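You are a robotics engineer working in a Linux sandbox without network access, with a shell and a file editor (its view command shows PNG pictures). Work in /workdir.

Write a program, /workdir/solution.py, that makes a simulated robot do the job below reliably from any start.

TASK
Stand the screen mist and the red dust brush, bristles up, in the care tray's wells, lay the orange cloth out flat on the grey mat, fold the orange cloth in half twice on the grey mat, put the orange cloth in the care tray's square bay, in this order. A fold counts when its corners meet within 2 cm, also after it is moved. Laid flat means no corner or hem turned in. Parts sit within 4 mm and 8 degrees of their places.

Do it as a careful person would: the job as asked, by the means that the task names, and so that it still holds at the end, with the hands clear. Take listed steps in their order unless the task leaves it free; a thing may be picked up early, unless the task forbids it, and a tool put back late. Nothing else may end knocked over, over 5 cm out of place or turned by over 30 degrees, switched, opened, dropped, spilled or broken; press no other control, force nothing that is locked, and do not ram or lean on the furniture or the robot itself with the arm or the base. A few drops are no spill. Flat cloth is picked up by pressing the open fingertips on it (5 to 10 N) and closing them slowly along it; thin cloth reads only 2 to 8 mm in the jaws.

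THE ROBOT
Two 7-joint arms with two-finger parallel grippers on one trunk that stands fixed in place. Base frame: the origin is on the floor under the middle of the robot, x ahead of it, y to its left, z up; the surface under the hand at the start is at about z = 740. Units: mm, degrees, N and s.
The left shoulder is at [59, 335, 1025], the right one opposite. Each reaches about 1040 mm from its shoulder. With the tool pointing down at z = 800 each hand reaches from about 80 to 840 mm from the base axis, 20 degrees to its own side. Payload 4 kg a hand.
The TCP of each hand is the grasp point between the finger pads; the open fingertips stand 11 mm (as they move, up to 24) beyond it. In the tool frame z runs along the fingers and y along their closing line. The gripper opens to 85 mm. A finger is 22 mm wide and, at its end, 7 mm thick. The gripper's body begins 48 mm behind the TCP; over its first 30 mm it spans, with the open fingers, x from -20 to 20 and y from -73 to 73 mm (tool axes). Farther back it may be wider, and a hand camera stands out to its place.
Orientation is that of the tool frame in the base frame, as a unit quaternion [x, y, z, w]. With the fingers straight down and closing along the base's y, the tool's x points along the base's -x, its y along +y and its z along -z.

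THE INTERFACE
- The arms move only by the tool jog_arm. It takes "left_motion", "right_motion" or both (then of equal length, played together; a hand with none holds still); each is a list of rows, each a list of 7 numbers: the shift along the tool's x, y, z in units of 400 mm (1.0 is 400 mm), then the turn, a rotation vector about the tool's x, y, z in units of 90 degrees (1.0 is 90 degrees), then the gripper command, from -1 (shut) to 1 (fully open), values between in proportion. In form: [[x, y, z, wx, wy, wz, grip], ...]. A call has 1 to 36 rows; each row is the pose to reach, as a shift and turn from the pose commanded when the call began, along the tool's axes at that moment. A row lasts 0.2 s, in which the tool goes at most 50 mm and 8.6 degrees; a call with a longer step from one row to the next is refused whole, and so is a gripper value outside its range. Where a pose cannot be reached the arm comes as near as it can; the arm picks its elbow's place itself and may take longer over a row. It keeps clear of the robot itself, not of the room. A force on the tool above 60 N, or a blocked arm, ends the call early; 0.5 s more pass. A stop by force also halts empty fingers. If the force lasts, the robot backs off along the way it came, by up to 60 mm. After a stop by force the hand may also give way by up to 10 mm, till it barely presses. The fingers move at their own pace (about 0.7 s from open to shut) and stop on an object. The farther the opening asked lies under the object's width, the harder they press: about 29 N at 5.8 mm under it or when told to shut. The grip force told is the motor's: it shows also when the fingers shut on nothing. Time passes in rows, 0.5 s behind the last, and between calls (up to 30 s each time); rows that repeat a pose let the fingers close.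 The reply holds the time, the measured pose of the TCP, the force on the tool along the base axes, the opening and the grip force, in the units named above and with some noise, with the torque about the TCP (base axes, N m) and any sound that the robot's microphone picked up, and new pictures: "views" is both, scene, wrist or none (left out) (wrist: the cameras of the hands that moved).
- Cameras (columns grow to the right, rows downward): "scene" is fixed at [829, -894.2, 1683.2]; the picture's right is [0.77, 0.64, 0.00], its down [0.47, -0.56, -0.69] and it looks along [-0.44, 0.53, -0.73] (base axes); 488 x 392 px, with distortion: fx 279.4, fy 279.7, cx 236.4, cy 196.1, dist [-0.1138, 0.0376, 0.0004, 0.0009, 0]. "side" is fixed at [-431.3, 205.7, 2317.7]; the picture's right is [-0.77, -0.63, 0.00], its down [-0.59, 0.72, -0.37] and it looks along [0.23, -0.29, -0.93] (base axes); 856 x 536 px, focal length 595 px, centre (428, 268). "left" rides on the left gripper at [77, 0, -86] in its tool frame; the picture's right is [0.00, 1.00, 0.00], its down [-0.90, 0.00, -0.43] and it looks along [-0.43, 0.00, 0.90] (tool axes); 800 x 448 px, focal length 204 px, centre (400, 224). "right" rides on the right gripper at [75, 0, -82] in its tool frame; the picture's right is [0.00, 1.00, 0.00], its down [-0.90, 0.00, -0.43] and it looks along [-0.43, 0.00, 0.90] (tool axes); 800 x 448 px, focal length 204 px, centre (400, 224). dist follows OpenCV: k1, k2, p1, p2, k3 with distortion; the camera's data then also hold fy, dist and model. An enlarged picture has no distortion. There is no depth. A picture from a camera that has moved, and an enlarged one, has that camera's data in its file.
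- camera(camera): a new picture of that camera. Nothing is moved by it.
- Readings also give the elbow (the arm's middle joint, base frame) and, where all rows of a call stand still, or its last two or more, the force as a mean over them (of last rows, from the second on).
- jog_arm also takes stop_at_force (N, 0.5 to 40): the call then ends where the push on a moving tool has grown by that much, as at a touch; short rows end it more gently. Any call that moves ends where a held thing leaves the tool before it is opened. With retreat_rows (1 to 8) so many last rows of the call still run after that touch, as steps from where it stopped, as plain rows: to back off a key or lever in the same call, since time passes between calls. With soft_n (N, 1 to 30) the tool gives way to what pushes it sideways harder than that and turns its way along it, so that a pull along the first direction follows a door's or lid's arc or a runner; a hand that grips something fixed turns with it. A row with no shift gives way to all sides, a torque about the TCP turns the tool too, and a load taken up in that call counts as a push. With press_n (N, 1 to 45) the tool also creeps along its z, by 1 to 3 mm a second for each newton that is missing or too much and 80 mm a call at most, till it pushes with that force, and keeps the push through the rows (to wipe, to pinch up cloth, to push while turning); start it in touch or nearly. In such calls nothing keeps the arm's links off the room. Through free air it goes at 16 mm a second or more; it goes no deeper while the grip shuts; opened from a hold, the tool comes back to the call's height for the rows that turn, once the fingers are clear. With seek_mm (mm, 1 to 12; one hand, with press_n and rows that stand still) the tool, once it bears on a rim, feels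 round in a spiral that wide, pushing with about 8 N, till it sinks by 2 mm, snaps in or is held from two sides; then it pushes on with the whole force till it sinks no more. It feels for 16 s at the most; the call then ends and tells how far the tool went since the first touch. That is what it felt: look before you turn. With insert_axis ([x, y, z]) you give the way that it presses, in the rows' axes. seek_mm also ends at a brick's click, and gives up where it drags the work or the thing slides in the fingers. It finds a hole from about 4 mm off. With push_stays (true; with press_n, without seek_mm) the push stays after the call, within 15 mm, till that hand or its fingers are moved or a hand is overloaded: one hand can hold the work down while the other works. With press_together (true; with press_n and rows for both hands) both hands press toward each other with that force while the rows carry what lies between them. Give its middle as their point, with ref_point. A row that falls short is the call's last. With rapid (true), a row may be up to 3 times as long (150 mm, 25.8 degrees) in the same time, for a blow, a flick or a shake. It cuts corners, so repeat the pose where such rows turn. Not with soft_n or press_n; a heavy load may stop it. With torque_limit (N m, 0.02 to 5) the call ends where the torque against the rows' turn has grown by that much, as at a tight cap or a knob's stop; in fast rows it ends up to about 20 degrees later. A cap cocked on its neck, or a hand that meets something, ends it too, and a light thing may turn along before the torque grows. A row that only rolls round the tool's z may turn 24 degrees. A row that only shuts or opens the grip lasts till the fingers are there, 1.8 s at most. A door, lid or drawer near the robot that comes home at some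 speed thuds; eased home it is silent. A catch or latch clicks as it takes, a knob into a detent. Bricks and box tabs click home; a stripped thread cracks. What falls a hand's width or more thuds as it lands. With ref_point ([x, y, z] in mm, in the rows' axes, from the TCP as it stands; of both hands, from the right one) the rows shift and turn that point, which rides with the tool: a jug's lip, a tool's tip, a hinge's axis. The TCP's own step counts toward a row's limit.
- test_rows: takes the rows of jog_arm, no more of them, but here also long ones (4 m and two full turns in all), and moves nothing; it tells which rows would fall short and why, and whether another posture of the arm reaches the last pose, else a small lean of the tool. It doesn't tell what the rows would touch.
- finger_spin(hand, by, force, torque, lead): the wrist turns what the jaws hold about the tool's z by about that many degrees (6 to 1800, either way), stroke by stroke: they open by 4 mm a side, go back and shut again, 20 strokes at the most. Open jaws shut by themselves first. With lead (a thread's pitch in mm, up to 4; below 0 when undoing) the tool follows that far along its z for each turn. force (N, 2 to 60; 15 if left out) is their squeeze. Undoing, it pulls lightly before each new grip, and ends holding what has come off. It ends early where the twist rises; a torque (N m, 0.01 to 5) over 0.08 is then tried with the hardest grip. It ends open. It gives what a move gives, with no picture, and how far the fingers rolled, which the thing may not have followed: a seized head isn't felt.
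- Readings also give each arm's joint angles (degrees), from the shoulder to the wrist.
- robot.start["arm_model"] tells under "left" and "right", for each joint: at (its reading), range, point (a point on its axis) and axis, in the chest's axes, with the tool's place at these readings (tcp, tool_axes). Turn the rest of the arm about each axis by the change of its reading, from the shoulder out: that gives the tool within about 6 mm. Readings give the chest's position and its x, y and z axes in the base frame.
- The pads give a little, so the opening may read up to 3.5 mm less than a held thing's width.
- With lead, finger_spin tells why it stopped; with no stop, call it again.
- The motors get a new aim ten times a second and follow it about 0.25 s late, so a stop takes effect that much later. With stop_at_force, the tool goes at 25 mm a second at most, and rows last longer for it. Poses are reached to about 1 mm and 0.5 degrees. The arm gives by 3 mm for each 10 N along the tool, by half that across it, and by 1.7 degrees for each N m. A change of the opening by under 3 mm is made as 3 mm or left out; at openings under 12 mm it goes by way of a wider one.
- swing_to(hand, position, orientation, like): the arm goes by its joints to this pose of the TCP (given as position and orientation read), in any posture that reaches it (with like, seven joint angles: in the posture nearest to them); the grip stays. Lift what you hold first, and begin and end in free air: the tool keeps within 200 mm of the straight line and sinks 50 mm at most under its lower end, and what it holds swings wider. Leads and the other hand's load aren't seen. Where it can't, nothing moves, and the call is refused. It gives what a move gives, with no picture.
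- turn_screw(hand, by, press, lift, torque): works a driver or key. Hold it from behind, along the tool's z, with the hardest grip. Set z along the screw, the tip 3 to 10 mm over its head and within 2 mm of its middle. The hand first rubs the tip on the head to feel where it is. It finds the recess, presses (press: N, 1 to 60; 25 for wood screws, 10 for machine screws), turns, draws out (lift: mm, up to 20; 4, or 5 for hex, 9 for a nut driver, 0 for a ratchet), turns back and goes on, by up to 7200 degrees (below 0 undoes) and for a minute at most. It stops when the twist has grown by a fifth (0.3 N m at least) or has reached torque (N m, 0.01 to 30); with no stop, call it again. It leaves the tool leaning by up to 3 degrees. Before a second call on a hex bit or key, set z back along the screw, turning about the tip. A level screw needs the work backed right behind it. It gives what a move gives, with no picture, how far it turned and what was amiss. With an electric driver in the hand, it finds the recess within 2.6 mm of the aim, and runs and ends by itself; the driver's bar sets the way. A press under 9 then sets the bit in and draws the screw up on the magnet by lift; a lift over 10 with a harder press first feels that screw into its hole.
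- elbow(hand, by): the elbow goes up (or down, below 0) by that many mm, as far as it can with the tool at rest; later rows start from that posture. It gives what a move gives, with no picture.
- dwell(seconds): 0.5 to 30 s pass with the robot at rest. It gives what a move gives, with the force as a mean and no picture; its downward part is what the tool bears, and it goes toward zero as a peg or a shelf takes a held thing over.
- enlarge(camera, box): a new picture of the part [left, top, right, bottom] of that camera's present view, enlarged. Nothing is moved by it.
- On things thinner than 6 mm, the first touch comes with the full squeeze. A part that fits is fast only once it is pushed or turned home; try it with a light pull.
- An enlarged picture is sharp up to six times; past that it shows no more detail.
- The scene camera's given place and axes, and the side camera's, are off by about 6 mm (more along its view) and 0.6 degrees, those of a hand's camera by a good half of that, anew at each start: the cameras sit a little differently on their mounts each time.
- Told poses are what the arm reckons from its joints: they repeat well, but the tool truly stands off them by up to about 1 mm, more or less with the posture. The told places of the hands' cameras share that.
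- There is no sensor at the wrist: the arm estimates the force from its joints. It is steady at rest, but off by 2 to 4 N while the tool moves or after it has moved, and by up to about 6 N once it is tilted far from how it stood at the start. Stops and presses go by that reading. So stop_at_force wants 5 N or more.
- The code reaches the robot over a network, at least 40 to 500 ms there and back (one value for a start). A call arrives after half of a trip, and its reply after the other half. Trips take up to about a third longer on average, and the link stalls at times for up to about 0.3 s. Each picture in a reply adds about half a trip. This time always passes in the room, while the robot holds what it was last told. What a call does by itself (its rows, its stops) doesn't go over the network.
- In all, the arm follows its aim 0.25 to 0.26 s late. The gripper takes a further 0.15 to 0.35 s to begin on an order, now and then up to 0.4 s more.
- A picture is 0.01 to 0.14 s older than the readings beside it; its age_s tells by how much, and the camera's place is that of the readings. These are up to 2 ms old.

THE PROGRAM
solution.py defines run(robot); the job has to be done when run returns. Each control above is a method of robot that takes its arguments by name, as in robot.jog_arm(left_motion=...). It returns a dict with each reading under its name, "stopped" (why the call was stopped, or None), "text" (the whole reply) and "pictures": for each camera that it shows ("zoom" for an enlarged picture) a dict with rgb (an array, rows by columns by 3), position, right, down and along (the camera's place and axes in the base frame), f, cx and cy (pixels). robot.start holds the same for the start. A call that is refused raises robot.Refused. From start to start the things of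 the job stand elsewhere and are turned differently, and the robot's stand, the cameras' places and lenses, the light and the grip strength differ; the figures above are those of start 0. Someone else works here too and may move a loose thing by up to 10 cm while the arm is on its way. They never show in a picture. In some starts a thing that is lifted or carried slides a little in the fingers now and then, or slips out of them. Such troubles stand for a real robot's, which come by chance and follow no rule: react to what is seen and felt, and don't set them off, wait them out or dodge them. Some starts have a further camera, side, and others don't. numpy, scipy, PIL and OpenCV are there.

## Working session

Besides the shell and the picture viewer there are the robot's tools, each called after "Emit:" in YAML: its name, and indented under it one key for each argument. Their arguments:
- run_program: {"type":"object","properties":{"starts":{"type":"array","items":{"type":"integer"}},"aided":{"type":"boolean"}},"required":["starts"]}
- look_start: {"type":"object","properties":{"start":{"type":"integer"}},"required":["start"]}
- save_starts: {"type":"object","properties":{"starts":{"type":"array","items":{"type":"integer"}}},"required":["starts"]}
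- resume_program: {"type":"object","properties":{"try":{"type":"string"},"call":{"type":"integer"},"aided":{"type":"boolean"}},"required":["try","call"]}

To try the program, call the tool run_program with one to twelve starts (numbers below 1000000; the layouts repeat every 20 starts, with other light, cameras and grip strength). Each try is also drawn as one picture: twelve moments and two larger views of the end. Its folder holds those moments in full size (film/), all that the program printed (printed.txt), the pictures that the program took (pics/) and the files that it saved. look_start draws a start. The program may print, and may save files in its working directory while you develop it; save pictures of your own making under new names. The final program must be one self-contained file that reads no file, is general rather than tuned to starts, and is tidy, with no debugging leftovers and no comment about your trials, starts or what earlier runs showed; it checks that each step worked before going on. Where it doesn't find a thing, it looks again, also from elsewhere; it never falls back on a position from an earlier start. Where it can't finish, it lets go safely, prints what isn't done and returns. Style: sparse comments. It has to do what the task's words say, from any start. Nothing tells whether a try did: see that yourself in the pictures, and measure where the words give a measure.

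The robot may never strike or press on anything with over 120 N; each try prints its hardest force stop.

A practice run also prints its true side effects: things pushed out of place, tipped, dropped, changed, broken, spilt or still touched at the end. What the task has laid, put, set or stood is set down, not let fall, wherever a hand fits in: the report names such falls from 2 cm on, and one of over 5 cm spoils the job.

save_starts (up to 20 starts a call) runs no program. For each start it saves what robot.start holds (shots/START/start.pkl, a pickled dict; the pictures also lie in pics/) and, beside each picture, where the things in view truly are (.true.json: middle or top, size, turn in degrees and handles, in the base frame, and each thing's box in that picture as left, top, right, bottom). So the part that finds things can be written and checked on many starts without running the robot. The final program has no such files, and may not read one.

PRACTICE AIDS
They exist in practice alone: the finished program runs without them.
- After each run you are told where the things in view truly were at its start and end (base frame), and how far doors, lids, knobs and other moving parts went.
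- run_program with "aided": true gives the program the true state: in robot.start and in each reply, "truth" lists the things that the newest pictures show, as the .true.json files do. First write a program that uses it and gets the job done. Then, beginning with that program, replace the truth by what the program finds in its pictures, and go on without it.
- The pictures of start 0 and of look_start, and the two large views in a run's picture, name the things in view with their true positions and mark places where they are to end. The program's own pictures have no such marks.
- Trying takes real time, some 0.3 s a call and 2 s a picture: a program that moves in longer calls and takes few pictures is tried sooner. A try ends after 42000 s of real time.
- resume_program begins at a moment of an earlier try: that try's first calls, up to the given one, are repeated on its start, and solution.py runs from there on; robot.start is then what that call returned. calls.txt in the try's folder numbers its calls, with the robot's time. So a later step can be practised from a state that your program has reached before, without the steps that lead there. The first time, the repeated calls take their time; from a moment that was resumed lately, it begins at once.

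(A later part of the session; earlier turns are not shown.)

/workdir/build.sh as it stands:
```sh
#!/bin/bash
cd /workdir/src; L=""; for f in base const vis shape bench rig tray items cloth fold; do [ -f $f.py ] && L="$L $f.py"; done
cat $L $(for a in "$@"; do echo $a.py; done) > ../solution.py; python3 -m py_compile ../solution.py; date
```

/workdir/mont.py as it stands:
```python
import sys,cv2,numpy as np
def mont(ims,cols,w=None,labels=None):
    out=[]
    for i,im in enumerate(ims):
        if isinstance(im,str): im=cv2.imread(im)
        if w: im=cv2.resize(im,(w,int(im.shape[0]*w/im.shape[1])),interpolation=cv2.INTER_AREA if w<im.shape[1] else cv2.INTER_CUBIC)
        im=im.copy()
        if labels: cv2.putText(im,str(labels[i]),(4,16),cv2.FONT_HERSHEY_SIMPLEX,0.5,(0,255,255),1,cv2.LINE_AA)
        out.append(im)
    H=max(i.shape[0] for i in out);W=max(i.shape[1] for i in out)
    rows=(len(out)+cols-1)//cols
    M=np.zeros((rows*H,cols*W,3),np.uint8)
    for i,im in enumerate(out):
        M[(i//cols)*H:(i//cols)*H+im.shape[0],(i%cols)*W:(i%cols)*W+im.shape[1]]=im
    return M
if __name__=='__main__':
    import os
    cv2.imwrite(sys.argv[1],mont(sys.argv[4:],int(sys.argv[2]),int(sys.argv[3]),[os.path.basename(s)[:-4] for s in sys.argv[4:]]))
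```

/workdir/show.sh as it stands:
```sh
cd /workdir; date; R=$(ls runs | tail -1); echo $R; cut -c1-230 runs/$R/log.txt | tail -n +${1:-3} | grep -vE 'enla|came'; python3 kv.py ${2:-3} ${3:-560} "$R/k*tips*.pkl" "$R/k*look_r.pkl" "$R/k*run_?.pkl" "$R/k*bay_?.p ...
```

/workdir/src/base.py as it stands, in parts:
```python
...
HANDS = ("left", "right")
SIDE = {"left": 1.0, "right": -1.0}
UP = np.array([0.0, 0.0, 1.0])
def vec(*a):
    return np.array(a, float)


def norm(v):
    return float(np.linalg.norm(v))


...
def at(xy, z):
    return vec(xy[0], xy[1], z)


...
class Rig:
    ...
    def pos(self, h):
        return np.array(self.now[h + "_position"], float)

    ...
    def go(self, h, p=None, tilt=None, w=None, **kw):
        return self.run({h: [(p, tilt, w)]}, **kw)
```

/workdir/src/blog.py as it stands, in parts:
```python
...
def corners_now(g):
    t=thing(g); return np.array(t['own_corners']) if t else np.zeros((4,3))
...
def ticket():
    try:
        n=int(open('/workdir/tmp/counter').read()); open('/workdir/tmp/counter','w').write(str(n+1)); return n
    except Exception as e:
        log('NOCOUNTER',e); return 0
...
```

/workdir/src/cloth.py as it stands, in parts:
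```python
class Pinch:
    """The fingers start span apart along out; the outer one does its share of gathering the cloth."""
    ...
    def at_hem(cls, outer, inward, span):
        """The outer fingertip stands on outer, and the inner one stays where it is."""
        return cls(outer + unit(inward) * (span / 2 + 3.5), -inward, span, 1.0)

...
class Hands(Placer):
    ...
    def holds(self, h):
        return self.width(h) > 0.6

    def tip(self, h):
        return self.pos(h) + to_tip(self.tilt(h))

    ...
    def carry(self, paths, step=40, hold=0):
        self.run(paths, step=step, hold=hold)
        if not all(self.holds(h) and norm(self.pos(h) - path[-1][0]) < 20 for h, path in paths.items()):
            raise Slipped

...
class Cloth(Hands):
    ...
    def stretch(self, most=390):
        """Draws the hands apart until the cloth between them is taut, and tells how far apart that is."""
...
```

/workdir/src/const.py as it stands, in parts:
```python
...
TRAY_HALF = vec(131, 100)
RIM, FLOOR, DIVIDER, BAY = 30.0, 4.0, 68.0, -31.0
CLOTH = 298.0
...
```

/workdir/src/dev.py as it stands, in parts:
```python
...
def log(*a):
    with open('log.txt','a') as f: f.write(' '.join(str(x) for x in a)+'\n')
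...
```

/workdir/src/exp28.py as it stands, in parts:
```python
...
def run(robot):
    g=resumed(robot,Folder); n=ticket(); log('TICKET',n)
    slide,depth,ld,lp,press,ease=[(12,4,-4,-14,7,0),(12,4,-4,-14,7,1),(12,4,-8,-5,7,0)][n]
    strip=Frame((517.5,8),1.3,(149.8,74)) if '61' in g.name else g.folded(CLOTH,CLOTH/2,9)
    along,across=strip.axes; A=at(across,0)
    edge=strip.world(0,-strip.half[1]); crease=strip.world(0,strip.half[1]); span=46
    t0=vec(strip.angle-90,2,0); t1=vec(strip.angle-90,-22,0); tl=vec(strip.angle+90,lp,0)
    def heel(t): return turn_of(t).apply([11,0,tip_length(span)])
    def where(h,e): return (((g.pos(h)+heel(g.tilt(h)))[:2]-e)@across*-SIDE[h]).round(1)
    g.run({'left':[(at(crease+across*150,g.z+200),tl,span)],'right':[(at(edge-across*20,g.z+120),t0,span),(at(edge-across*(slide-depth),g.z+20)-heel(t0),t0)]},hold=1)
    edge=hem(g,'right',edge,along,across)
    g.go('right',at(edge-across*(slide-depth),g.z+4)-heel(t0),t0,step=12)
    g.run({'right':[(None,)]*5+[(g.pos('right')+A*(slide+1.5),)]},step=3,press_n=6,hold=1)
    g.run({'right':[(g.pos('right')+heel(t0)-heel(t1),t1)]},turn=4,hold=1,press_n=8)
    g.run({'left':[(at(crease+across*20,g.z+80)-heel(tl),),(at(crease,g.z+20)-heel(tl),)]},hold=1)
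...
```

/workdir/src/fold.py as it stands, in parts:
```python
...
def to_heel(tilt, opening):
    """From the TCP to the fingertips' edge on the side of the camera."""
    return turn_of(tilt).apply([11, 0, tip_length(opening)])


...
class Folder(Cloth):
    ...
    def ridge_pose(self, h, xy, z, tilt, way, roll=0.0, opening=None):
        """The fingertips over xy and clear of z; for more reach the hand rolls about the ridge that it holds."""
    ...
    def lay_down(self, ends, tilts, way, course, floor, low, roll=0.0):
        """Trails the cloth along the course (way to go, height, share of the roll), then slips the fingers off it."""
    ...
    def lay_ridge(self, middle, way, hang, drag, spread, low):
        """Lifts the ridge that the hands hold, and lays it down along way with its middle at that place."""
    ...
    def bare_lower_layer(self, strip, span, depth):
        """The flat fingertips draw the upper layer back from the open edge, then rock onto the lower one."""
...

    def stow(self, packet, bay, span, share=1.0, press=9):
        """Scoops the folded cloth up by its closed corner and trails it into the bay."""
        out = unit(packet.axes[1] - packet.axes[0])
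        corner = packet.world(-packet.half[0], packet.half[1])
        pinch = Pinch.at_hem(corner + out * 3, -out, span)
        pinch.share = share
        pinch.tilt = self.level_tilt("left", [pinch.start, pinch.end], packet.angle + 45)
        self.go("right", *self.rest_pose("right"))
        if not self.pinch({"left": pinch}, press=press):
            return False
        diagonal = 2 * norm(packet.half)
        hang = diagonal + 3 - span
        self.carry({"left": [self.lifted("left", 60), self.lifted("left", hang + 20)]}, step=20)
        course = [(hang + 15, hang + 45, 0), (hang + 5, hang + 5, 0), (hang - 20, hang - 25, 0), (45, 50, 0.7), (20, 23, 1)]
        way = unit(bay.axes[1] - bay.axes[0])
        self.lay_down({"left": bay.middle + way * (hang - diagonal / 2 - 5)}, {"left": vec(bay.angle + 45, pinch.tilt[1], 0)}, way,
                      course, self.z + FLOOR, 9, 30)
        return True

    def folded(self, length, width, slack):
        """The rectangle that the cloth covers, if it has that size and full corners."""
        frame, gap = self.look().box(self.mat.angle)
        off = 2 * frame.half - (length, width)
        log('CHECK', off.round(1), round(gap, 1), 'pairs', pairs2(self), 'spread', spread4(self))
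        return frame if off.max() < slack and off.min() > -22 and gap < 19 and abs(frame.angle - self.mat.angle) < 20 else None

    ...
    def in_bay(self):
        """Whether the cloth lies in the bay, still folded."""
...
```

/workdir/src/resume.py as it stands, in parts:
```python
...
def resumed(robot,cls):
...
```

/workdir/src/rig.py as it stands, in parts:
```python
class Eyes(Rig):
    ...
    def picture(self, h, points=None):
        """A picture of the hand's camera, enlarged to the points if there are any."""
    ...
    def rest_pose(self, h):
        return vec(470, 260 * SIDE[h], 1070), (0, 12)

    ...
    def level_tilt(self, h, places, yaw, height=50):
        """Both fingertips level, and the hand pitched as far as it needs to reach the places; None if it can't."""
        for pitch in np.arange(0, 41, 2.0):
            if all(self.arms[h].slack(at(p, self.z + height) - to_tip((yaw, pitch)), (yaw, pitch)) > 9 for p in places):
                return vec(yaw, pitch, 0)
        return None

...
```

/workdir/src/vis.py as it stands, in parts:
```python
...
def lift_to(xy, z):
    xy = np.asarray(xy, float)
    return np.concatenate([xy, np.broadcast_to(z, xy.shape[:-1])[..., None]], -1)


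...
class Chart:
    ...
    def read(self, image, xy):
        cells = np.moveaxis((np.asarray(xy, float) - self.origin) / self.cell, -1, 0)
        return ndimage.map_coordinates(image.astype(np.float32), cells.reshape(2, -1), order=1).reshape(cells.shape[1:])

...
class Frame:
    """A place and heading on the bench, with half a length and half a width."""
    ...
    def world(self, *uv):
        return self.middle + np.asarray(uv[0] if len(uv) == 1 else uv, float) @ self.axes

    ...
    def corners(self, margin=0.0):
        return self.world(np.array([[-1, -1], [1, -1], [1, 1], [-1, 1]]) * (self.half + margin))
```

View /workdir/tmp/a.png

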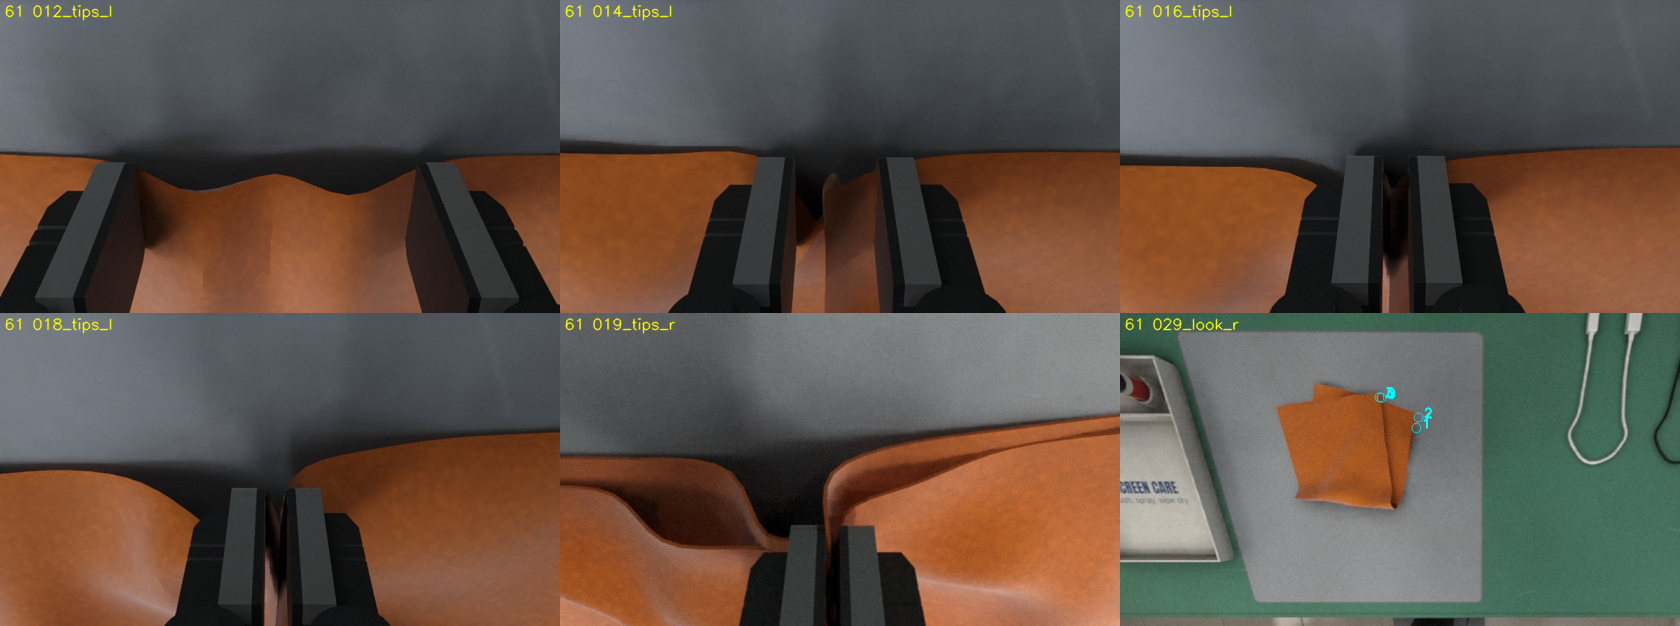

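```bash
cd /workdir; for r in 052_start61 052_start62 052_start66 052_start67 052_start69 052_start74 053_start61 054_start61 055_start61 056_start61; do echo $r; grep -E "gather<fold_again|bare_lower" runs/$r/log.txt | sed -E 's/ (F\[[^]]*\]|T-?[0-9.]+|r-?[0-9]\.[0-9])//g; s/jog_ //; s/<fold_again//; s/<fold_twice//' | awk 'NR%4==2 || NR%4==0' | cut -c1-190; done; for r in 057 058; do echo $r; grep -E "jog_" runs/${r}_start61/log.txt | sed -n 6,11p | sed -E 's/ (F\[[^]]*\]|T-?[0-9.]+|r-?[0-9]\.[0-9])//g; s/jog_ //' | cut -c1-170; done;  python3 kv.py 5 340 "057_start61/k*tips_l.pkl" "058_start61/k*tips_l.pkl"
```

```text
052_start61
#137 274.1s/1727 touch_down<bare_lower_layer | l [514,76,769] [92,-25,0] w46.2 | r [519,-67,767] [-88,-6,0] w46.2 C[[667,-62,742],[370,-67,745],[367,-64,741],[666,-62,741]] 0.51
#139 279.0s/1775 bare_lower_layer | l [516,68,765] [92,-14,0] w46.6 | r [521,-59,764] [-89,-20,0] w46.6 C[[664,-62,742],[373,-66,746],[369,-64,741],[666,-62,741]] 0.51
#141 289.4s/1933 gather | l [515,67,782] [92,-14,0] w1.9 | r [518,-57,782] [-88,-21,0] w0.0 C[[661,-47,743],[376,-53,744],[373,-54,741],[660,-50,742]] 0.48 STOP stopped in row 3 (right hand)
#151 313.6s/2125 touch_down<bare_lower_layer | l [520,85,769] [90,-25,0] w45.9 | r [521,-66,767] [-90,-6,0] w46.2 C[[667,-51,742],[375,-54,744],[373,-54,741],[662,-52,741]] 0.48
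#153 318.8s/2179 bare_lower_layer | l [521,77,764] [91,-14,0] w46.6 | r [522,-53,764] [-90,-20,0] w46.6 C[[663,-54,742],[377,-53,744],[374,-54,741],[662,-52,741]] 0.46
#155 330.8s/2321 gather | l [520,77,781] [91,-14,0] w2.2 | r [521,-51,782] [-90,-20,0] w2.2 C[[648,-58,742],[397,-59,745],[392,-60,741],[650,-57,741]] 0.44
052_start62
#137 262.6s/1573 touch_down<bare_lower_layer | l [519,78,766] [89,-25,0] w46.4 | r [518,-70,766] [-91,-6,0] w46.0 C[[667,-64,741],[369,-62,742],[370,-61,741],[668,-60,741]] 0.51
#139 267.3s/1626 bare_lower_layer | l [521,72,764] [90,-14,0] w47.5 | r [519,-61,764] [-90,-20,0] w46.9 C[[666,-63,741],[372,-62,742],[371,-62,741],[668,-60,741]] 0.51
#141 276.7s/1740 gather | l [519,70,781] [90,-14,0] w2.0 | r [518,-59,781] [-90,-21,0] w0.0 C[[658,-51,742],[376,-52,742],[375,-54,741],[663,-54,741]] 0.47 STOP stopped in row 3 (right hand)
052_start66
#168 334.8s/2119 touch_down<bare_lower_layer | l [520,78,768] [89,-25,0] w46.1 | r [517,-66,766] [-91,-6,0] w46.1 C[[666,-64,741],[367,-59,741],[368,-60,741],[665,-63,742]] 0.51
#170 339.5s/2170 bare_lower_layer | l [520,71,764] [89,-14,0] w46.4 | r [518,-58,763] [-91,-20,0] w46.8 C[[665,-64,741],[370,-60,741],[372,-61,741],[663,-62,742]] 0.5
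#172 354.4s/2374 gather | l [520,70,781] [89,-14,0] w2.0 | r [517,-58,782] [-91,-20,0] w0.0 C[[659,-49,741],[371,-45,741],[387,-49,742],[648,-52,741]] 0.45 STOP stopped in row 3 (right hand)
052_start67
#163 366.4s/2276 touch_down<bare_lower_layer | l [619,28,767] [91,-25,0] w46.4 | r [621,-116,766] [-89,-6,0] w46.4 C[[471,-113,741],[478,-113,753],[772,-110,741],[767,-110,741]] 0.53
#165 371.8s/2324 bare_lower_layer | l [620,22,764] [92,-14,0] w46.7 | r [623,-108,764] [-88,-20,0] w46.7 C[[473,-114,741],[482,-112,751],[768,-110,742],[767,-110,741]] 0.51
#167 382.5s/2460 gather | l [618,21,779] [92,-14,0] w2.0 | r [620,-105,780] [-89,-21,0] w0.0 C[[473,-100,741],[481,-99,750],[766,-92,742],[768,-95,741]] 0.46 STOP stopped in row 3 (right han
052_start69
#156 308.6s/1994 touch_down<bare_lower_layer | l [617,127,768] [90,-25,0] w46.5 | r [618,-16,767] [-90,-6,0] w46.5 C[[466,-13,741],[467,-12,742],[766,-13,742],[765,-13,741]] 0.51
#158 314.0s/2052 bare_lower_layer | l [618,120,764] [90,-14,0] w46.5 | r [620,-7,765] [-90,-20,0] w46.5 C[[468,-13,741],[473,-12,742],[764,-13,742],[764,-13,741]] 0.51
#160 323.7s/2199 gather | l [617,119,780] [90,-14,0] w2.0 | r [617,-6,780] [-90,-21,0] w2.0 C[[472,-4,741],[494,-4,742],[739,-9,742],[756,-7,741]] 0.47
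052_start74
#154 350.5s/2227 touch_down<bare_lower_layer | l [688,82,767] [90,-25,0] w46.4 | r [690,-62,766] [-89,-6,0] w46.4 C[[538,-54,742],[542,-54,741],[841,-60,741],[836,-57,742]] 0.52
#156 356.4s/2274 bare_lower_layer | l [690,75,764] [91,-14,0] w46.4 | r [691,-52,764] [-89,-20,0] w50.8 C[[542,-54,742],[544,-54,741],[841,-60,741],[832,-57,742]] 0.5
#158 366.6s/2405 gather | l [689,74,779] [90,-14,0] w1.6 | r [690,-52,780] [-89,-20,0] w2.0 C[[563,-45,742],[547,-46,741],[837,-50,741],[817,-54,742]] 0.42
053_start61
054_start61
055_start61
056_start61
057
#9 277.7s/111 touch_down | l [516,71,769] [91,-14,0] w46.2 C[[663,-62,742],[373,-65,745],[367,-64,741],[666,-62,741]] 0.51
#10 279.6s/126 run | l [518,70,764] [91,-14,0] w46.6 | r [521,-57,764] [-89,-22,0] w46.2 C[[663,-62,742],[373,-65,745],[367,-64,741],[666,-62,741]] 0.51
#11 287.9s/227 gather | l [521,68,768] [91,-14,-1] w1.5 | r [519,-56,767] [-89,-22,0] w5.5 C[[646,-52,750],[392,-62,744],[386,-63,741],[647,-58,744]] 0.43
#12 289.7s/252 gather | l [517,70,782] [91,-14,0] w1.5 | r [519,-58,781] [-89,-22,0] w2.2 C[[643,-48,747],[393,-63,744],[389,-64,741],[647,-55,744]] 0.42
#14 291.8s/280 stretch | l [517,72,782] [91,-14,0] w1.5 | r [519,-59,781] [-88,-22,0] w2.2 C[[639,-50,746],[393,-63,744],[389,-64,741],[647,-55,744]] 0.42 STOP stopped in
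#15 293.1s/296 carry | l [518,72,817] [91,-14,0] w1.5 | r [520,-59,816] [-89,-22,0] w2.2 C[[627,-49,744],[408,-70,743],[404,-71,741],[634,-53,744]] 0.39
058
#7 276.8s/102 touch_down | l [516,72,769] [91,-14,0] w46.2 C[[664,-62,742],[374,-65,745],[368,-64,741],[666,-62,741]] 0.51
#8 278.6s/115 run | l [516,70,764] [91,-14,0] w46.6 | r [521,-58,764] [-89,-22,0] w45.9 C[[664,-62,742],[374,-65,745],[368,-64,741],[666,-62,741]] 0.51
#10 281.6s/140 run | l [516,70,767] [91,-14,0] w26.6 | r [521,-58,766] [-89,-22,0] w25.9 C[[656,-60,744],[382,-64,744],[377,-65,741],[658,-62,744]] 0.47
#12 283.8s/162 run | l [518,70,767] [92,-14,0] w15.9 | r [521,-58,767] [-89,-22,0] w15.9 C[[651,-61,744],[387,-63,744],[382,-64,741],[653,-63,744]] 0.47
#15 287.0s/194 run | l [518,70,768] [91,-14,0] w1.5 | r [520,-59,767] [-89,-22,0] w3.7 C[[644,-60,746],[393,-67,744],[388,-67,741],[646,-63,744]] 0.44
#18 289.0s/214 run | l [516,70,785] [91,-14,0] w1.5 | r [519,-58,784] [-88,-22,0] w3.3 C[[632,-61,745],[396,-69,745],[391,-70,741],[645,-61,744]] 0.42grep: runs/053_start61/log.txt: No such file or directory
```

View /workdir/tmp/a.png

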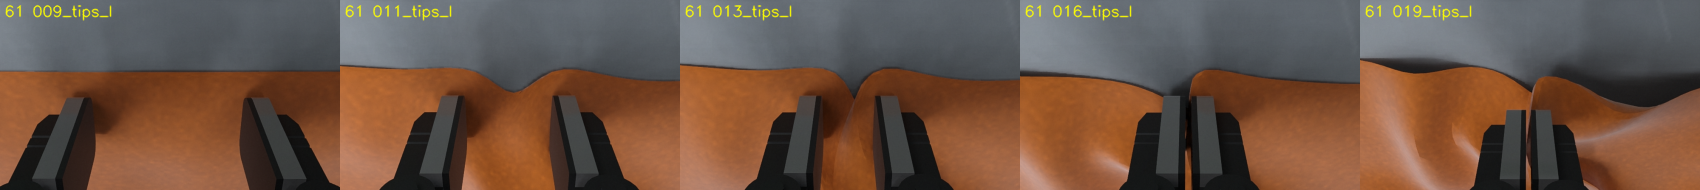

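```bash
cd /workdir; sed -n 130,142p runs/062_start61/calls.txt; cat > src/exp31.py <<'E'

def tips(g,h,r=42):
    p=g.tip(h); c=Frame(p[:2],0,(r,r*0.8)).corners()
    g.picture(h,np.vstack([lift_to(c,g.z),lift_to(c,p[2]+10)]))
def run(robot):
    g=resumed(robot,Folder); n=ticket(); log('TICKET',n)
    inset,stop,shift=[(7,18,8),(3.5,0,0),(7,12,10)][n]
    strip=Frame((517.5,8),1.3,(149.8,74)); along,across=strip.axes; A=at(across,0); span=46
    edge=strip.world(0,-74); crease=strip.world(0,74+2.5)
    tl=vec(strip.angle+90,-14,0)
    if g.pos('right')[2]>800:
        g.run({"left": [(at(strip.world(0, 224), g.z + 200), tl, span)],"right": [(at(strip.world(0, -94), g.z + 120), vec(strip.angle - 90, 2, 0), span)]})
        g.bare_lower_layer(strip,span,5.5)
    g.opening=dict.fromkeys(HANDS,span)
    P={'left':Pinch(crease,along,span,tilt=tl),'right':Pinch(edge+across*5.5,along,span,tilt=vec(strip.angle-90,-22,0))}
    g.run({'left':[(at(crease+across*o,g.z+u)-to_heel(tl,span),) for o,u in((20,80),(1.6-inset,20))]})
    g.go('left',at(crease+across*(1.6-inset),g.z+4)-to_heel(tl,span),step=12)
    g.run({h:[(None,)] for h in HANDS},hold=4,press_n=7)
    ws=[w for w in (40,34,28,23,18,12,6,0) if w>=stop]
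    g.run({h:[(None,None,w) for w in ws] for h in HANDS},hold=1,press_n=7); tips(g,'left')
    if shift:
        p=g.pos('left')
        g.run({'left':[(p+UP*7,),(p+UP*7+A*shift,),(p+UP*3+A*shift,)]},step=5,hold=1); tips(g,'left')
        g.run({h:[(None,None,w) for w in (12,6,0)] for h in HANDS},hold=2,press_n=5); tips(g,'left')
    g.grips=dict(P)
    g.run({h:[(g.pos(h)+UP*20,)] for h in HANDS},step=10,hold=1); tips(g,'left'); tips(g,'right')
    if not all(g.holds(h) for h in HANDS): return
    g.stretch(norm(g.tip('left')-g.tip('right'))+16)
    g.carry({h:[(g.pos(h)+UP*35-A*SIDE[h],)] for h in HANDS},step=15)
    c=corners_now(g); skew=(c[0,1]+c[3,1]-c[1,1]-c[2,1])/2-3.5; log('SKEW',skew)
    if abs(skew)>8: return
    g.lay_ridge(g.mat.world(0,0),-g.mat.axes[0],strip.half[0]-20,85,0,13)
    packet=g.folded(CLOTH/2,CLOTH/2,11)
    if packet:
        g.tray=Frame((536.7,313.8),0,TRAY_HALF)
        if g.stow(packet,Frame(g.tray.world(BAY,0),0),52): g.in_bay()
E
echo 0 > tmp/counter; ./build.sh dev resume blog exp31 guard
```

```text
130 260.0 s jog_arm
131 263.4 s jog_arm
132 266.6 s jog_arm
133 267.9 s jog_arm
134 268.1 s enlarge
135 269.3 s jog_arm
136 272.3 s jog_arm
137 274.6 s jog_arm
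138 276.7 s jog_arm
139 276.9 s enlarge
140 278.1 s jog_arm
141 279.9 s jog_arm
142 282.8 s jog_arm
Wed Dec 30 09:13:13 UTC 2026
```

Emit:
resume_program:
  try: "062_start61"
  call: 137
  aided: true

```text
start 61: the program ran to its end; ended at 294 s after 14 calls; force stops 0; side effects: microfibre is still touched; picture: runs/064_start61/film.png
truly, at the start (base frame, mm): screen mist middle [346.0, 287.0, 785.0], turned -65.0 degrees; red dust brush middle [365.0, 223.0, 768.0], turned 102.0 degrees; orange cloth middle [401.0, -263.0, 764.0], its own corners [[405.0, -269.0, 740.0], [388.0, -363.0, 741.0], [408.0, -234.0, 778.0], [436.0, -170.0, 741.0]], 23% lying open; grey mat top [518.0, 5.0, 740.0], turned -90.0 degrees; care tray's square bay top [507.0, 315.0, 744.0], turned -90.0 degrees; care tray middle [538.0, 315.0, 755.0], turned -90.0 degrees; white charging lead middle [617.0, -360.0, 742.0]
truly, at the end (base frame, mm): screen mist middle [637.0, 373.0, 789.0], turned -65.0 degrees; red dust brush middle [637.0, 256.0, 772.0], turned 102.0 degrees; orange cloth middle [515.0, 8.0, 762.0], its own corners [[629.0, -52.0, 744.0], [414.0, -65.0, 743.0], [408.0, -67.0, 741.0], [631.0, -53.0, 744.0]], 38% lying open; grey mat top [518.0, 5.0, 740.0], turned -90.0 degrees; care tray's square bay top [507.0, 315.0, 744.0], turned -90.0 degrees; care tray middle [538.0, 315.0, 755.0], turned -90.0 degrees; white charging lead middle [617.0, -360.0, 742.0]; small flat plug middle [716.0, -334.0, 744.0], turned -90.0 degrees; wide plug middle [717.0, -386.0, 744.0], turned -90.0 degrees; black charging lead middle [618.0, -484.0, 742.0]; silver phone middle [851.0, -355.0, 772.0], turned -90.0 degrees
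```

```bash
cd /workdir; ./show.sh 3 3 560
```

```text
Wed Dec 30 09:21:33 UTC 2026
064_start61
TICKET 0
#1 276.5s/92 jog_ run | l [516,75,784] [92,-14,0] w46.2 F[-1,-1,1] C[[664,-62,742],[373,-66,745],[367,-64,741],[666,-62,741]] 0.51
#2 277.6s/99 jog_ run | l [517,73,769] [92,-14,0] w46.2 F[-1,0,3] C[[664,-62,742],[373,-66,745],[367,-64,741],[666,-62,741]] 0.51
#3 279.3s/111 jog_ run | l [517,72,764] [92,-14,0] w46.2 F[-1,1,4] T-0.33 r0.2 | r [521,-59,764] [-88,-22,0] w45.9 F[-1,-1,8] T0.06 r0.1 C[[664,-62,742],[373,-66,745],[367,-64,741],[666,-62,741]] 0.51
#4 283.2s/143 jog_ run | l [517,71,767] [91,-14,0] w17.8 F[0,0,8] T-0.25 r0.0 | r [520,-59,767] [-88,-22,0] w17.0 F[0,0,7] T0.08 r0.1 C[[651,-58,746],[386,-64,744],[381,-66,741],[654,-60,744]] 0.47
#6 285.5s/163 jog_ run | l [516,80,768] [91,-14,0] w16.6 F[-1,-1,3] C[[650,-58,746],[386,-64,744],[381,-66,741],[654,-60,744]] 0.47
#8 288.9s/209 jog_ run | l [517,79,766] [91,-14,0] w2.2 F[0,0,5] T-0.44 r0.0 | r [519,-60,767] [-89,-23,0] w2.2 F[-3,2,5] T0.08 r0.1 C[[645,-56,750],[393,-62,744],[388,-64,741],[645,-59,744]] 0.43
#10 290.6s/236 jog_ run | l [516,79,783] [91,-14,0] w2.2 F[0,-1,-2] | r [519,-60,785] [-89,-22,0] w2.2 F[-1,1,1] C[[643,-55,748],[396,-64,744],[391,-66,741],[644,-57,744]] 0.42
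#13 293.0s/280 jog_ stretch | l [516,80,783] [91,-14,0] w2.2 F[1,-2,-1] | r [519,-61,786] [-89,-23,0] w2.2 F[-1,2,1] C[[641,-54,748],[397,-64,744],[391,-66,741],[643,-56,744]] 0.42 STOP stopped in row 5 (left hand): the force on t
>> stretch 146.89
#14 294.3s/303 jog_ carry | l [516,80,818] [91,-14,0] w2.2 F[0,-1,-1] | r [520,-61,820] [-89,-22,0] w2.2 F[-1,1,-1] C[[629,-52,744],[414,-65,743],[408,-67,741],[631,-53,744]] 0.38
SKEW 10.0
```

View /workdir/tmp/a.png

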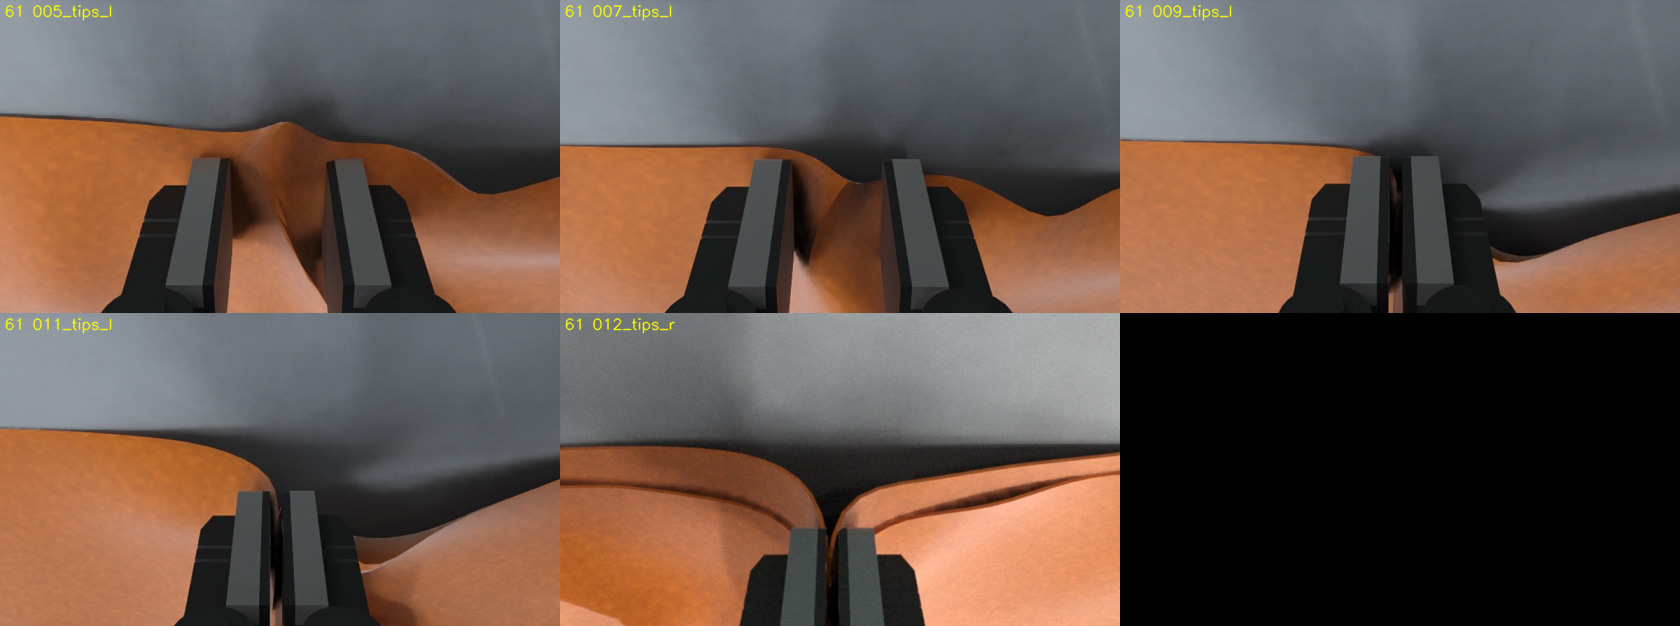

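```bash
cd /workdir; python3 - <<'E'
s=open('src/exp31.py').read()
s=s.replace("inset,stop,shift=[(7,18,8),(3.5,0,0),(7,12,10)][n]","inset,stop,shift,lp=[(-1,0,0,-2),(2,0,0,-2),(-4,0,0,1)][n]").replace("strip.angle+90,-14,0","strip.angle+90,lp,0")
s=s.replace("crease+across*(1.6-inset)","crease+across*(-inset)").replace("(1.6-inset,20)","(-inset,20)")
s=s.replace("""    g.run({h:[(None,None,w) for w in ws] for h in HANDS},hold=1,press_n=7); tips(g,'left')""","""    for ws in ((40,34,28,23,18),(12,6,0)):
        g.run({h:[(None,None,w) for w in ws] for h in HANDS},hold=1,press_n=8); tips(g,'left')""")
open('src/exp31.py','w').write(s)
E
echo 0 > tmp/counter; ./build.sh dev resume blog exp31 guard
```

```text
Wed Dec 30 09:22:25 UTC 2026
```

Emit:
resume_program:
  try: "062_start61"
  call: 137
  aided: true

```text
start 61: the program ran to its end; ended at 335 s after 31 calls; force stops 0; side effects: none; picture: runs/065_start61/film.png
truly, at the start (base frame, mm): screen mist middle [346.0, 287.0, 785.0], turned -65.0 degrees; red dust brush middle [365.0, 223.0, 768.0], turned 102.0 degrees; orange cloth middle [401.0, -263.0, 764.0], its own corners [[405.0, -269.0, 740.0], [388.0, -363.0, 741.0], [408.0, -234.0, 778.0], [436.0, -170.0, 741.0]], 23% lying open; grey mat top [518.0, 5.0, 740.0], turned -90.0 degrees; care tray's square bay top [507.0, 315.0, 744.0], turned -90.0 degrees; care tray middle [538.0, 315.0, 755.0], turned -90.0 degrees; white charging lead middle [617.0, -360.0, 742.0]
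truly, at the end (base frame, mm): screen mist middle [637.0, 373.0, 789.0], turned -65.0 degrees; red dust brush middle [637.0, 256.0, 772.0], turned 102.0 degrees; orange cloth middle [501.0, 289.0, 749.0], its own corners [[571.0, 227.0, 756.0], [519.0, 207.0, 778.0], [541.0, 213.0, 780.0], [574.0, 225.0, 748.0]], 28% lying open; grey mat top [518.0, 5.0, 740.0], turned -90.0 degrees; care tray's square bay top [507.0, 315.0, 744.0], turned -90.0 degrees; care tray middle [538.0, 315.0, 755.0], turned -90.0 degrees; white charging lead middle [617.0, -360.0, 742.0]; small flat plug middle [716.0, -334.0, 744.0], turned -90.0 degrees; black charging lead middle [618.0, -484.0, 742.0]; wide plug middle [717.0, -386.0, 744.0], turned -90.0 degrees
```

```bash
cd /workdir; ./show.sh 3 3 560
```

```text
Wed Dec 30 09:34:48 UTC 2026
065_start61
TICKET 0
#1 276.5s/49 jog_ run | l [516,76,782] [92,-14,0] w46.2 F[-2,-1,1] C[[664,-62,742],[373,-66,745],[367,-64,741],[666,-62,741]] 0.51
#2 277.6s/61 jog_ run | l [516,75,767] [92,-14,0] w46.2 F[-1,0,2] C[[664,-62,742],[373,-66,745],[367,-64,741],[666,-62,741]] 0.51
#3 279.3s/80 jog_ run | l [516,74,764] [92,-14,0] w46.6 F[-2,2,6] T-0.31 r0.1 | r [521,-59,764] [-88,-22,0] w45.9 F[0,0,6] T0.06 r0.1 C[[664,-62,742],[373,-65,745],[367,-64,741],[666,-62,741]] 0.51
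#4 282.9s/128 jog_ run | l [517,72,767] [92,-14,0] w16.6 F[0,-1,8] T-0.10 r-0.3 | r [519,-59,767] [-88,-22,0] w16.6 F[-2,-1,8] T-0.37 r0.1 C[[651,-62,743],[384,-62,744],[380,-63,741],[653,-63,743]] 0.48
#6 285.9s/184 jog_ run | l [519,73,767] [92,-14,0] w1.9 F[2,-1,10] T-0.25 r-0.1 | r [520,-59,767] [-89,-22,0] w3.3 F[-2,0,8] T0.14 r0.0 C[[648,-53,743],[393,-61,744],[388,-62,741],[647,-55,742]] 0.43
#8 287.6s/213 jog_ run | l [516,74,781] [92,-14,0] w1.9 F[-1,-1,-1] | r [519,-59,783] [-89,-22,0] w3.0 F[0,1,-1] C[[646,-54,743],[394,-61,744],[390,-62,741],[647,-55,742]] 0.44
#11 290.0s/257 jog_ stretch | l [516,75,782] [92,-14,0] w1.9 F[-1,-4,-1] | r [519,-61,783] [-88,-22,0] w3.0 F[0,2,0] C[[645,-55,743],[395,-61,745],[390,-62,741],[647,-55,742]] 0.44 STOP stopped in row 5 (left hand): the force on t
>> stretch 142.75
#12 291.3s/279 jog_ carry | l [516,75,817] [92,-14,0] w1.9 F[-1,-3,0] | r [519,-61,818] [-88,-22,0] w3.0 F[0,2,0] C[[631,-60,742],[411,-64,743],[406,-65,741],[632,-61,742]] 0.41
SKEW 0.5
#13 293.1s/309 jog_ carry<lay_ridge | l [516,70,900] [91,-2,0] w1.9 F[-2,-2,-1] | r [519,-60,902] [-89,-22,0] w3.0 F[-1,3,-1] C[[532,-56,754],[504,-63,757],[511,-61,746],[527,-54,747]] 0.09
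#14 296.0s/354 jog_ carry<lay_down | l [762,65,922] [90,-2,-12] w1.9 F[-2,-2,-1] | r [766,-65,926] [-89,-22,6] w3.0 F[-1,1,1] C[[767,-60,780],[753,-69,782],[759,-69,771],[764,-56,770]] 0.09
#15 300.3s/422 jog_ carry<lay_down | l [518,65,780] [90,-2,0] w2.2 F[1,-3,2] | r [517,-66,780] [-90,-22,0] w3.0 F[1,4,1] C[[642,-64,745],[627,-66,741],[639,-66,741],[643,-63,745]] 0.23
#16 303.6s/446 jog_ lay_down<lay_ridge | l [467,66,828] [90,-2,0] w50.0 F[-1,0,0] | r [469,-65,833] [-90,-22,0] w50.3 F[0,1,0] C[[641,-64,744],[626,-67,741],[638,-66,741],[643,-63,744]] 0.26
#17 307.1s/455 jog_ look<_lk | l [428,143,1062] [0,8,0] w85.1 F[0,0,0] | r [430,-187,1061] [0,8,0] w85.1 F[2,0,0] C[[641,-64,744],[626,-67,741],[638,-66,741],[643,-63,744]] 0.26
OPEN 24/26 box [52, 4] 0 [74.0, 74.5] gap 9.3 fill 0.970
CHECK [-1. -0.] 9.3 pairs [2, 12] spread 17
#20 309.2s/463 jog_ stow | r [470,-260,1069] [0,12,0] w85.1 F[1,2,1] C[[641,-64,744],[626,-67,741],[638,-66,741],[643,-63,744]] 0.26
   PINCH left start [515, 64] out 135 span 52 share 1.0 tilt [45, 0, 0]
#21 311.3s/468 jog_ touch_down<pinch | l [515,64,810] [45,0,0] w52.2 F[-2,-1,-1] C[[641,-64,744],[626,-67,741],[638,-66,741],[643,-63,744]] 0.26
#22 312.6s/474 jog_ touch_down<pinch | l [515,64,767] [45,0,0] w52.2 F[0,0,0] C[[641,-64,744],[626,-67,741],[638,-66,741],[643,-63,744]] 0.26
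#23 314.3s/492 jog_ pinch<stow | l [517,62,761] [45,0,-1] w52.9 F[-1,1,8] T-0.52 r-1.0 C[[641,-64,744],[626,-67,741],[638,-66,741],[643,-63,744]] 0.26
#24 317.4s/542 jog_ gather<pinch | l [533,46,766] [45,0,0] w4.8 F[-5,4,10] T-0.30 r-0.4 C[[641,-65,745],[626,-67,741],[638,-66,741],[643,-64,745]] 0.24
#25 319.2s/568 jog_ gather<pinch | l [533,45,781] [45,0,-1] w3.0 F[-1,0,-1] C[[642,-65,745],[626,-67,741],[638,-66,741],[644,-64,745]] 0.23
>> pinch True
#26 322.1s/603 jog_ carry<stow | l [533,45,946] [45,0,0] w3.0 F[0,-1,-1] C[[565,3,770],[497,20,755],[510,19,746],[547,27,755]] 0.11
#27 324.6s/629 jog_ carry<lay_down | l [594,226,975] [45,0,0] w3.0 F[-2,-1,-1] C[[629,183,800],[559,195,785],[573,192,775],[613,206,785]] 0.11
#28 328.7s/676 jog_ carry<lay_down | l [460,358,780] [45,0,-30] w3.0 F[0,-2,1] C[[570,227,755],[518,208,780],[542,213,781],[573,223,749]] 0.27
#29 331.8s/693 jog_ lay_down<stow | l [430,389,841] [45,0,-30] w40.3 F[1,-1,1] C[[571,227,756],[519,207,778],[541,213,780],[574,225,748]] 0.28
>> stow True
#30 334.7s/698 jog_ in_bay | l [476,314,1002] [0,20,0] w84.7 F[0,1,0] C[[571,227,756],[519,207,778],[541,213,780],[574,225,748]] 0.28
BAY [15.9 26.2] 29.1 [-8, -25] spread 65 [[65, -87, 12], [13, -107, 34], [35, -101, 36], [68, -89, 4]]
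```

View /workdir/tmp/a.png

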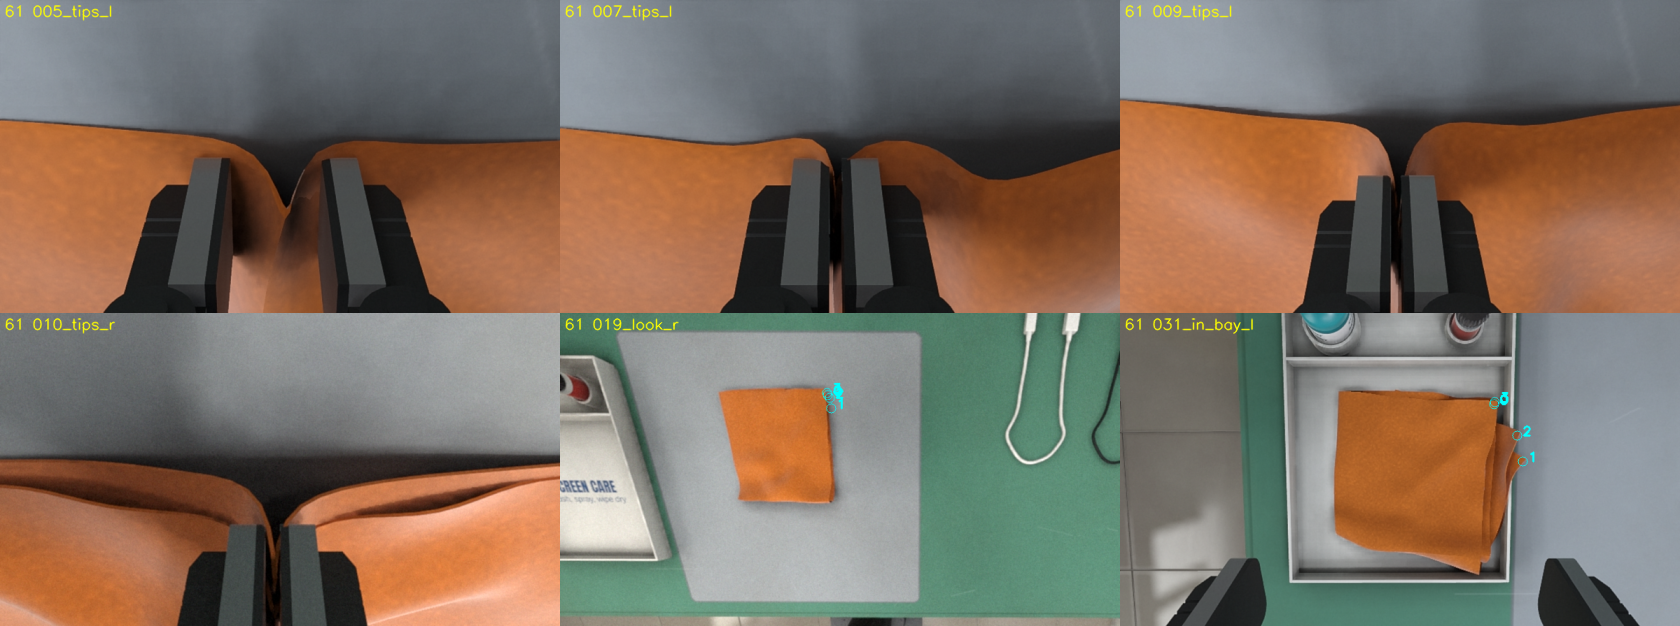

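```bash
cd /workdir; sed -n 152,158p runs/065_start61/calls.txt; python3 - <<'E'
s=open('src/fold.py').read()
a=s.index('    def stow'); b=s.index('    def folded')
new='''    def stow(self, packet, bay, span, share=1.0, press=9):
        """Scoops the folded cloth up by the fold that encloses all layers, and trails it over the tray's rim into the bay."""
        edge, out = packet.world(-packet.half[0], -5), -packet.axes[0]
        pinch = Pinch.at_hem(edge + out * 6, -out, span)
        pinch.share, pinch.tilt = share, vec(packet.angle + 90, 0, 0)
        self.go("right", *self.rest_pose("right"))
        if not self.pinch({"left": pinch}, press=press):
            return False
        tips(self, "left")
        hang = 2 * packet.half[0] + 2 - span
        turned = vec(bay.angle, self.level_tilt("left", [bay.middle], bay.angle, 200)[1], 0)
        self.carry({"left": [self.ridge_pose("left", self.tip("left")[:2] + out * on, self.z + up, pinch.tilt, out)
                             for on, up in ((-10, 50), (-hang / 2, hang), (-hang / 2, hang + 40))]}, step=20)
        course = [(hang + 58, hang + 8, 0), (70, hang - 13, 0.3), (45, 56, 0.7), (20, 23, 1)]
        self.lay_down({"left": bay.world(5, hang - packet.half[0] + 6)}, {"left": turned}, bay.axes[1], course, self.z + FLOOR, 9, 30)
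        return True

'''
s=s[:a]+new+s[b:]
open('src/fold.py','w').write(s)
E
cat >> src/blog.py <<'E'
def tips(g,h,r=42):
    p=g.tip(h); c=Frame(p[:2],0,(r,r*0.8)).corners()
    g.picture(h,np.vstack([lift_to(c,g.z),lift_to(c,p[2]+10)]))
E
cat > src/exp32.py <<'E'

def run(robot):
    g=resumed(robot,Folder); n=ticket(); log('TICKET',n)
    span,share,press=[(50,1.05,8),(38,1.05,8),(66,1.05,8)][n]
    packet=g.folded(CLOTH/2,CLOTH/2,11)
    g.tray=Frame((536.7,313.8),0,TRAY_HALF)
    if g.stow(packet,Frame(g.tray.world(BAY,0),0),span,share,press): g.in_bay()
E
echo 0 > tmp/counter; ./build.sh dev resume blog exp32 guard
```

```text
152 300.3 s jog_arm
153 303.6 s jog_arm
154 307.1 s jog_arm
155 307.4 s enlarge
156 307.7 s enlarge
157 309.2 s jog_arm
158 311.3 s jog_arm
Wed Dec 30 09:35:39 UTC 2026
```

Emit:
resume_program:
  try: "065_start61"
  call: 154
  aided: true

```text
start 61: the program ran to its end; ended at 339 s after 16 calls; force stops 0; side effects: none; picture: runs/066_start61/film.png
truly, at the start (base frame, mm): screen mist middle [346.0, 287.0, 785.0], turned -65.0 degrees; red dust brush middle [365.0, 223.0, 768.0], turned 102.0 degrees; orange cloth middle [401.0, -263.0, 764.0], its own corners [[405.0, -269.0, 740.0], [388.0, -363.0, 741.0], [408.0, -234.0, 778.0], [436.0, -170.0, 741.0]], 23% lying open; grey mat top [518.0, 5.0, 740.0], turned -90.0 degrees; care tray's square bay top [507.0, 315.0, 744.0], turned -90.0 degrees; care tray middle [538.0, 315.0, 755.0], turned -90.0 degrees; white charging lead middle [617.0, -360.0, 742.0]
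truly, at the end (base frame, mm): screen mist middle [637.0, 373.0, 789.0], turned -65.0 degrees; red dust brush middle [637.0, 256.0, 772.0], turned 102.0 degrees; orange cloth middle [527.0, 248.0, 758.0], its own corners [[429.0, 242.0, 746.0], [440.0, 214.0, 771.0], [609.0, 119.0, 741.0], [555.0, 144.0, 741.0]], 37% lying open; grey mat top [518.0, 5.0, 740.0], turned -90.0 degrees; care tray's square bay top [507.0, 315.0, 744.0], turned -90.0 degrees; care tray middle [538.0, 315.0, 755.0], turned -90.0 degrees; white charging lead middle [617.0, -360.0, 742.0]; small flat plug middle [716.0, -334.0, 744.0], turned -90.0 degrees; black charging lead middle [618.0, -484.0, 742.0]; wide plug middle [717.0, -386.0, 744.0], turned -90.0 degrees
```

```bash
cd /workdir; ./show.sh 3 3 560
```

```text
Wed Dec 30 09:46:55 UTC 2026
066_start61
TICKET 0
#1 308.4s/343 jog_ look<_lk | l [428,143,1061] [0,8,0] w85.1 F[0,0,0] | r [429,-187,1061] [0,8,0] w85.1 F[2,1,1] C[[641,-64,744],[626,-67,741],[638,-66,741],[643,-63,744]] 0.26
OPEN 24/26 box [52, 4] 0 [74.0, 74.5] gap 8.9 fill 0.973
CHECK [-1. -0.] 8.9 pairs [2, 12] spread 17
#4 311.2s/353 jog_ stow | r [469,-259,1070] [0,12,0] w85.1 F[0,2,1] C[[641,-64,744],[626,-67,741],[638,-66,741],[643,-63,744]] 0.26
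   PINCH left start [519, 3] out -180 span 50 share 1.05 tilt [90, 0, 0]
#5 314.7s/360 jog_ touch_down<pinch | l [519,3,812] [90,0,0] w50.0 F[0,0,-1] C[[641,-64,744],[626,-67,741],[638,-66,741],[643,-63,744]] 0.26
#6 316.0s/365 jog_ touch_down<pinch | l [518,3,766] [90,0,0] w50.0 F[0,0,1] C[[641,-64,744],[626,-67,741],[638,-66,741],[643,-63,744]] 0.26
#7 317.7s/388 jog_ pinch<stow | l [520,3,763] [90,0,0] w50.7 F[0,1,8] T-0.39 r-0.2 C[[641,-64,745],[626,-67,741],[638,-66,741],[643,-63,744]] 0.26
#8 321.4s/451 jog_ gather<pinch | l [544,1,769] [90,0,0] w1.9 F[-4,0,6] T-0.10 r0.3 C[[653,-66,743],[629,-68,741],[646,-67,741],[654,-66,742]] 0.24
#9 322.7s/474 jog_ gather<pinch | l [546,3,785] [90,0,0] w1.5 F[0,0,0] C[[653,-66,743],[629,-68,741],[645,-67,741],[654,-66,742]] 0.23
>> pinch True
#11 325.5s/513 jog_ carry<stow | l [596,4,905] [90,0,0] w1.5 F[-1,-1,0] C[[620,-68,774],[581,-62,741],[632,-57,741],[637,-53,743]] 0.13
#12 329.0s/548 jog_ carry<lay_down | l [511,188,877] [0,0,0] w1.9 F[-1,0,-1] C[[438,156,747],[451,120,741],[606,11,742],[588,22,750]] 0.27
#13 332.3s/583 jog_ carry<lay_down | l [510,358,778] [0,0,-30] w1.9 F[0,-3,2] C[[429,242,746],[440,214,771],[609,119,741],[556,144,741]] 0.36
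#14 335.4s/596 jog_ lay_down<stow | l [510,402,843] [0,0,-30] w40.3 F[1,1,0] C[[429,242,746],[440,214,771],[609,119,741],[555,144,741]] 0.37
>> stow True
#15 338.5s/604 jog_ in_bay | l [475,313,999] [0,20,0] w84.7 F[0,0,0] C[[429,242,746],[440,214,771],[609,119,741],[555,144,741]] 0.37
BAY [92.6 36.4] 88.9 [27, -60] spread 218 [[-77, -72, 2], [-66, -100, 27], [103, -195, -3], [49, -170, -3]]
```

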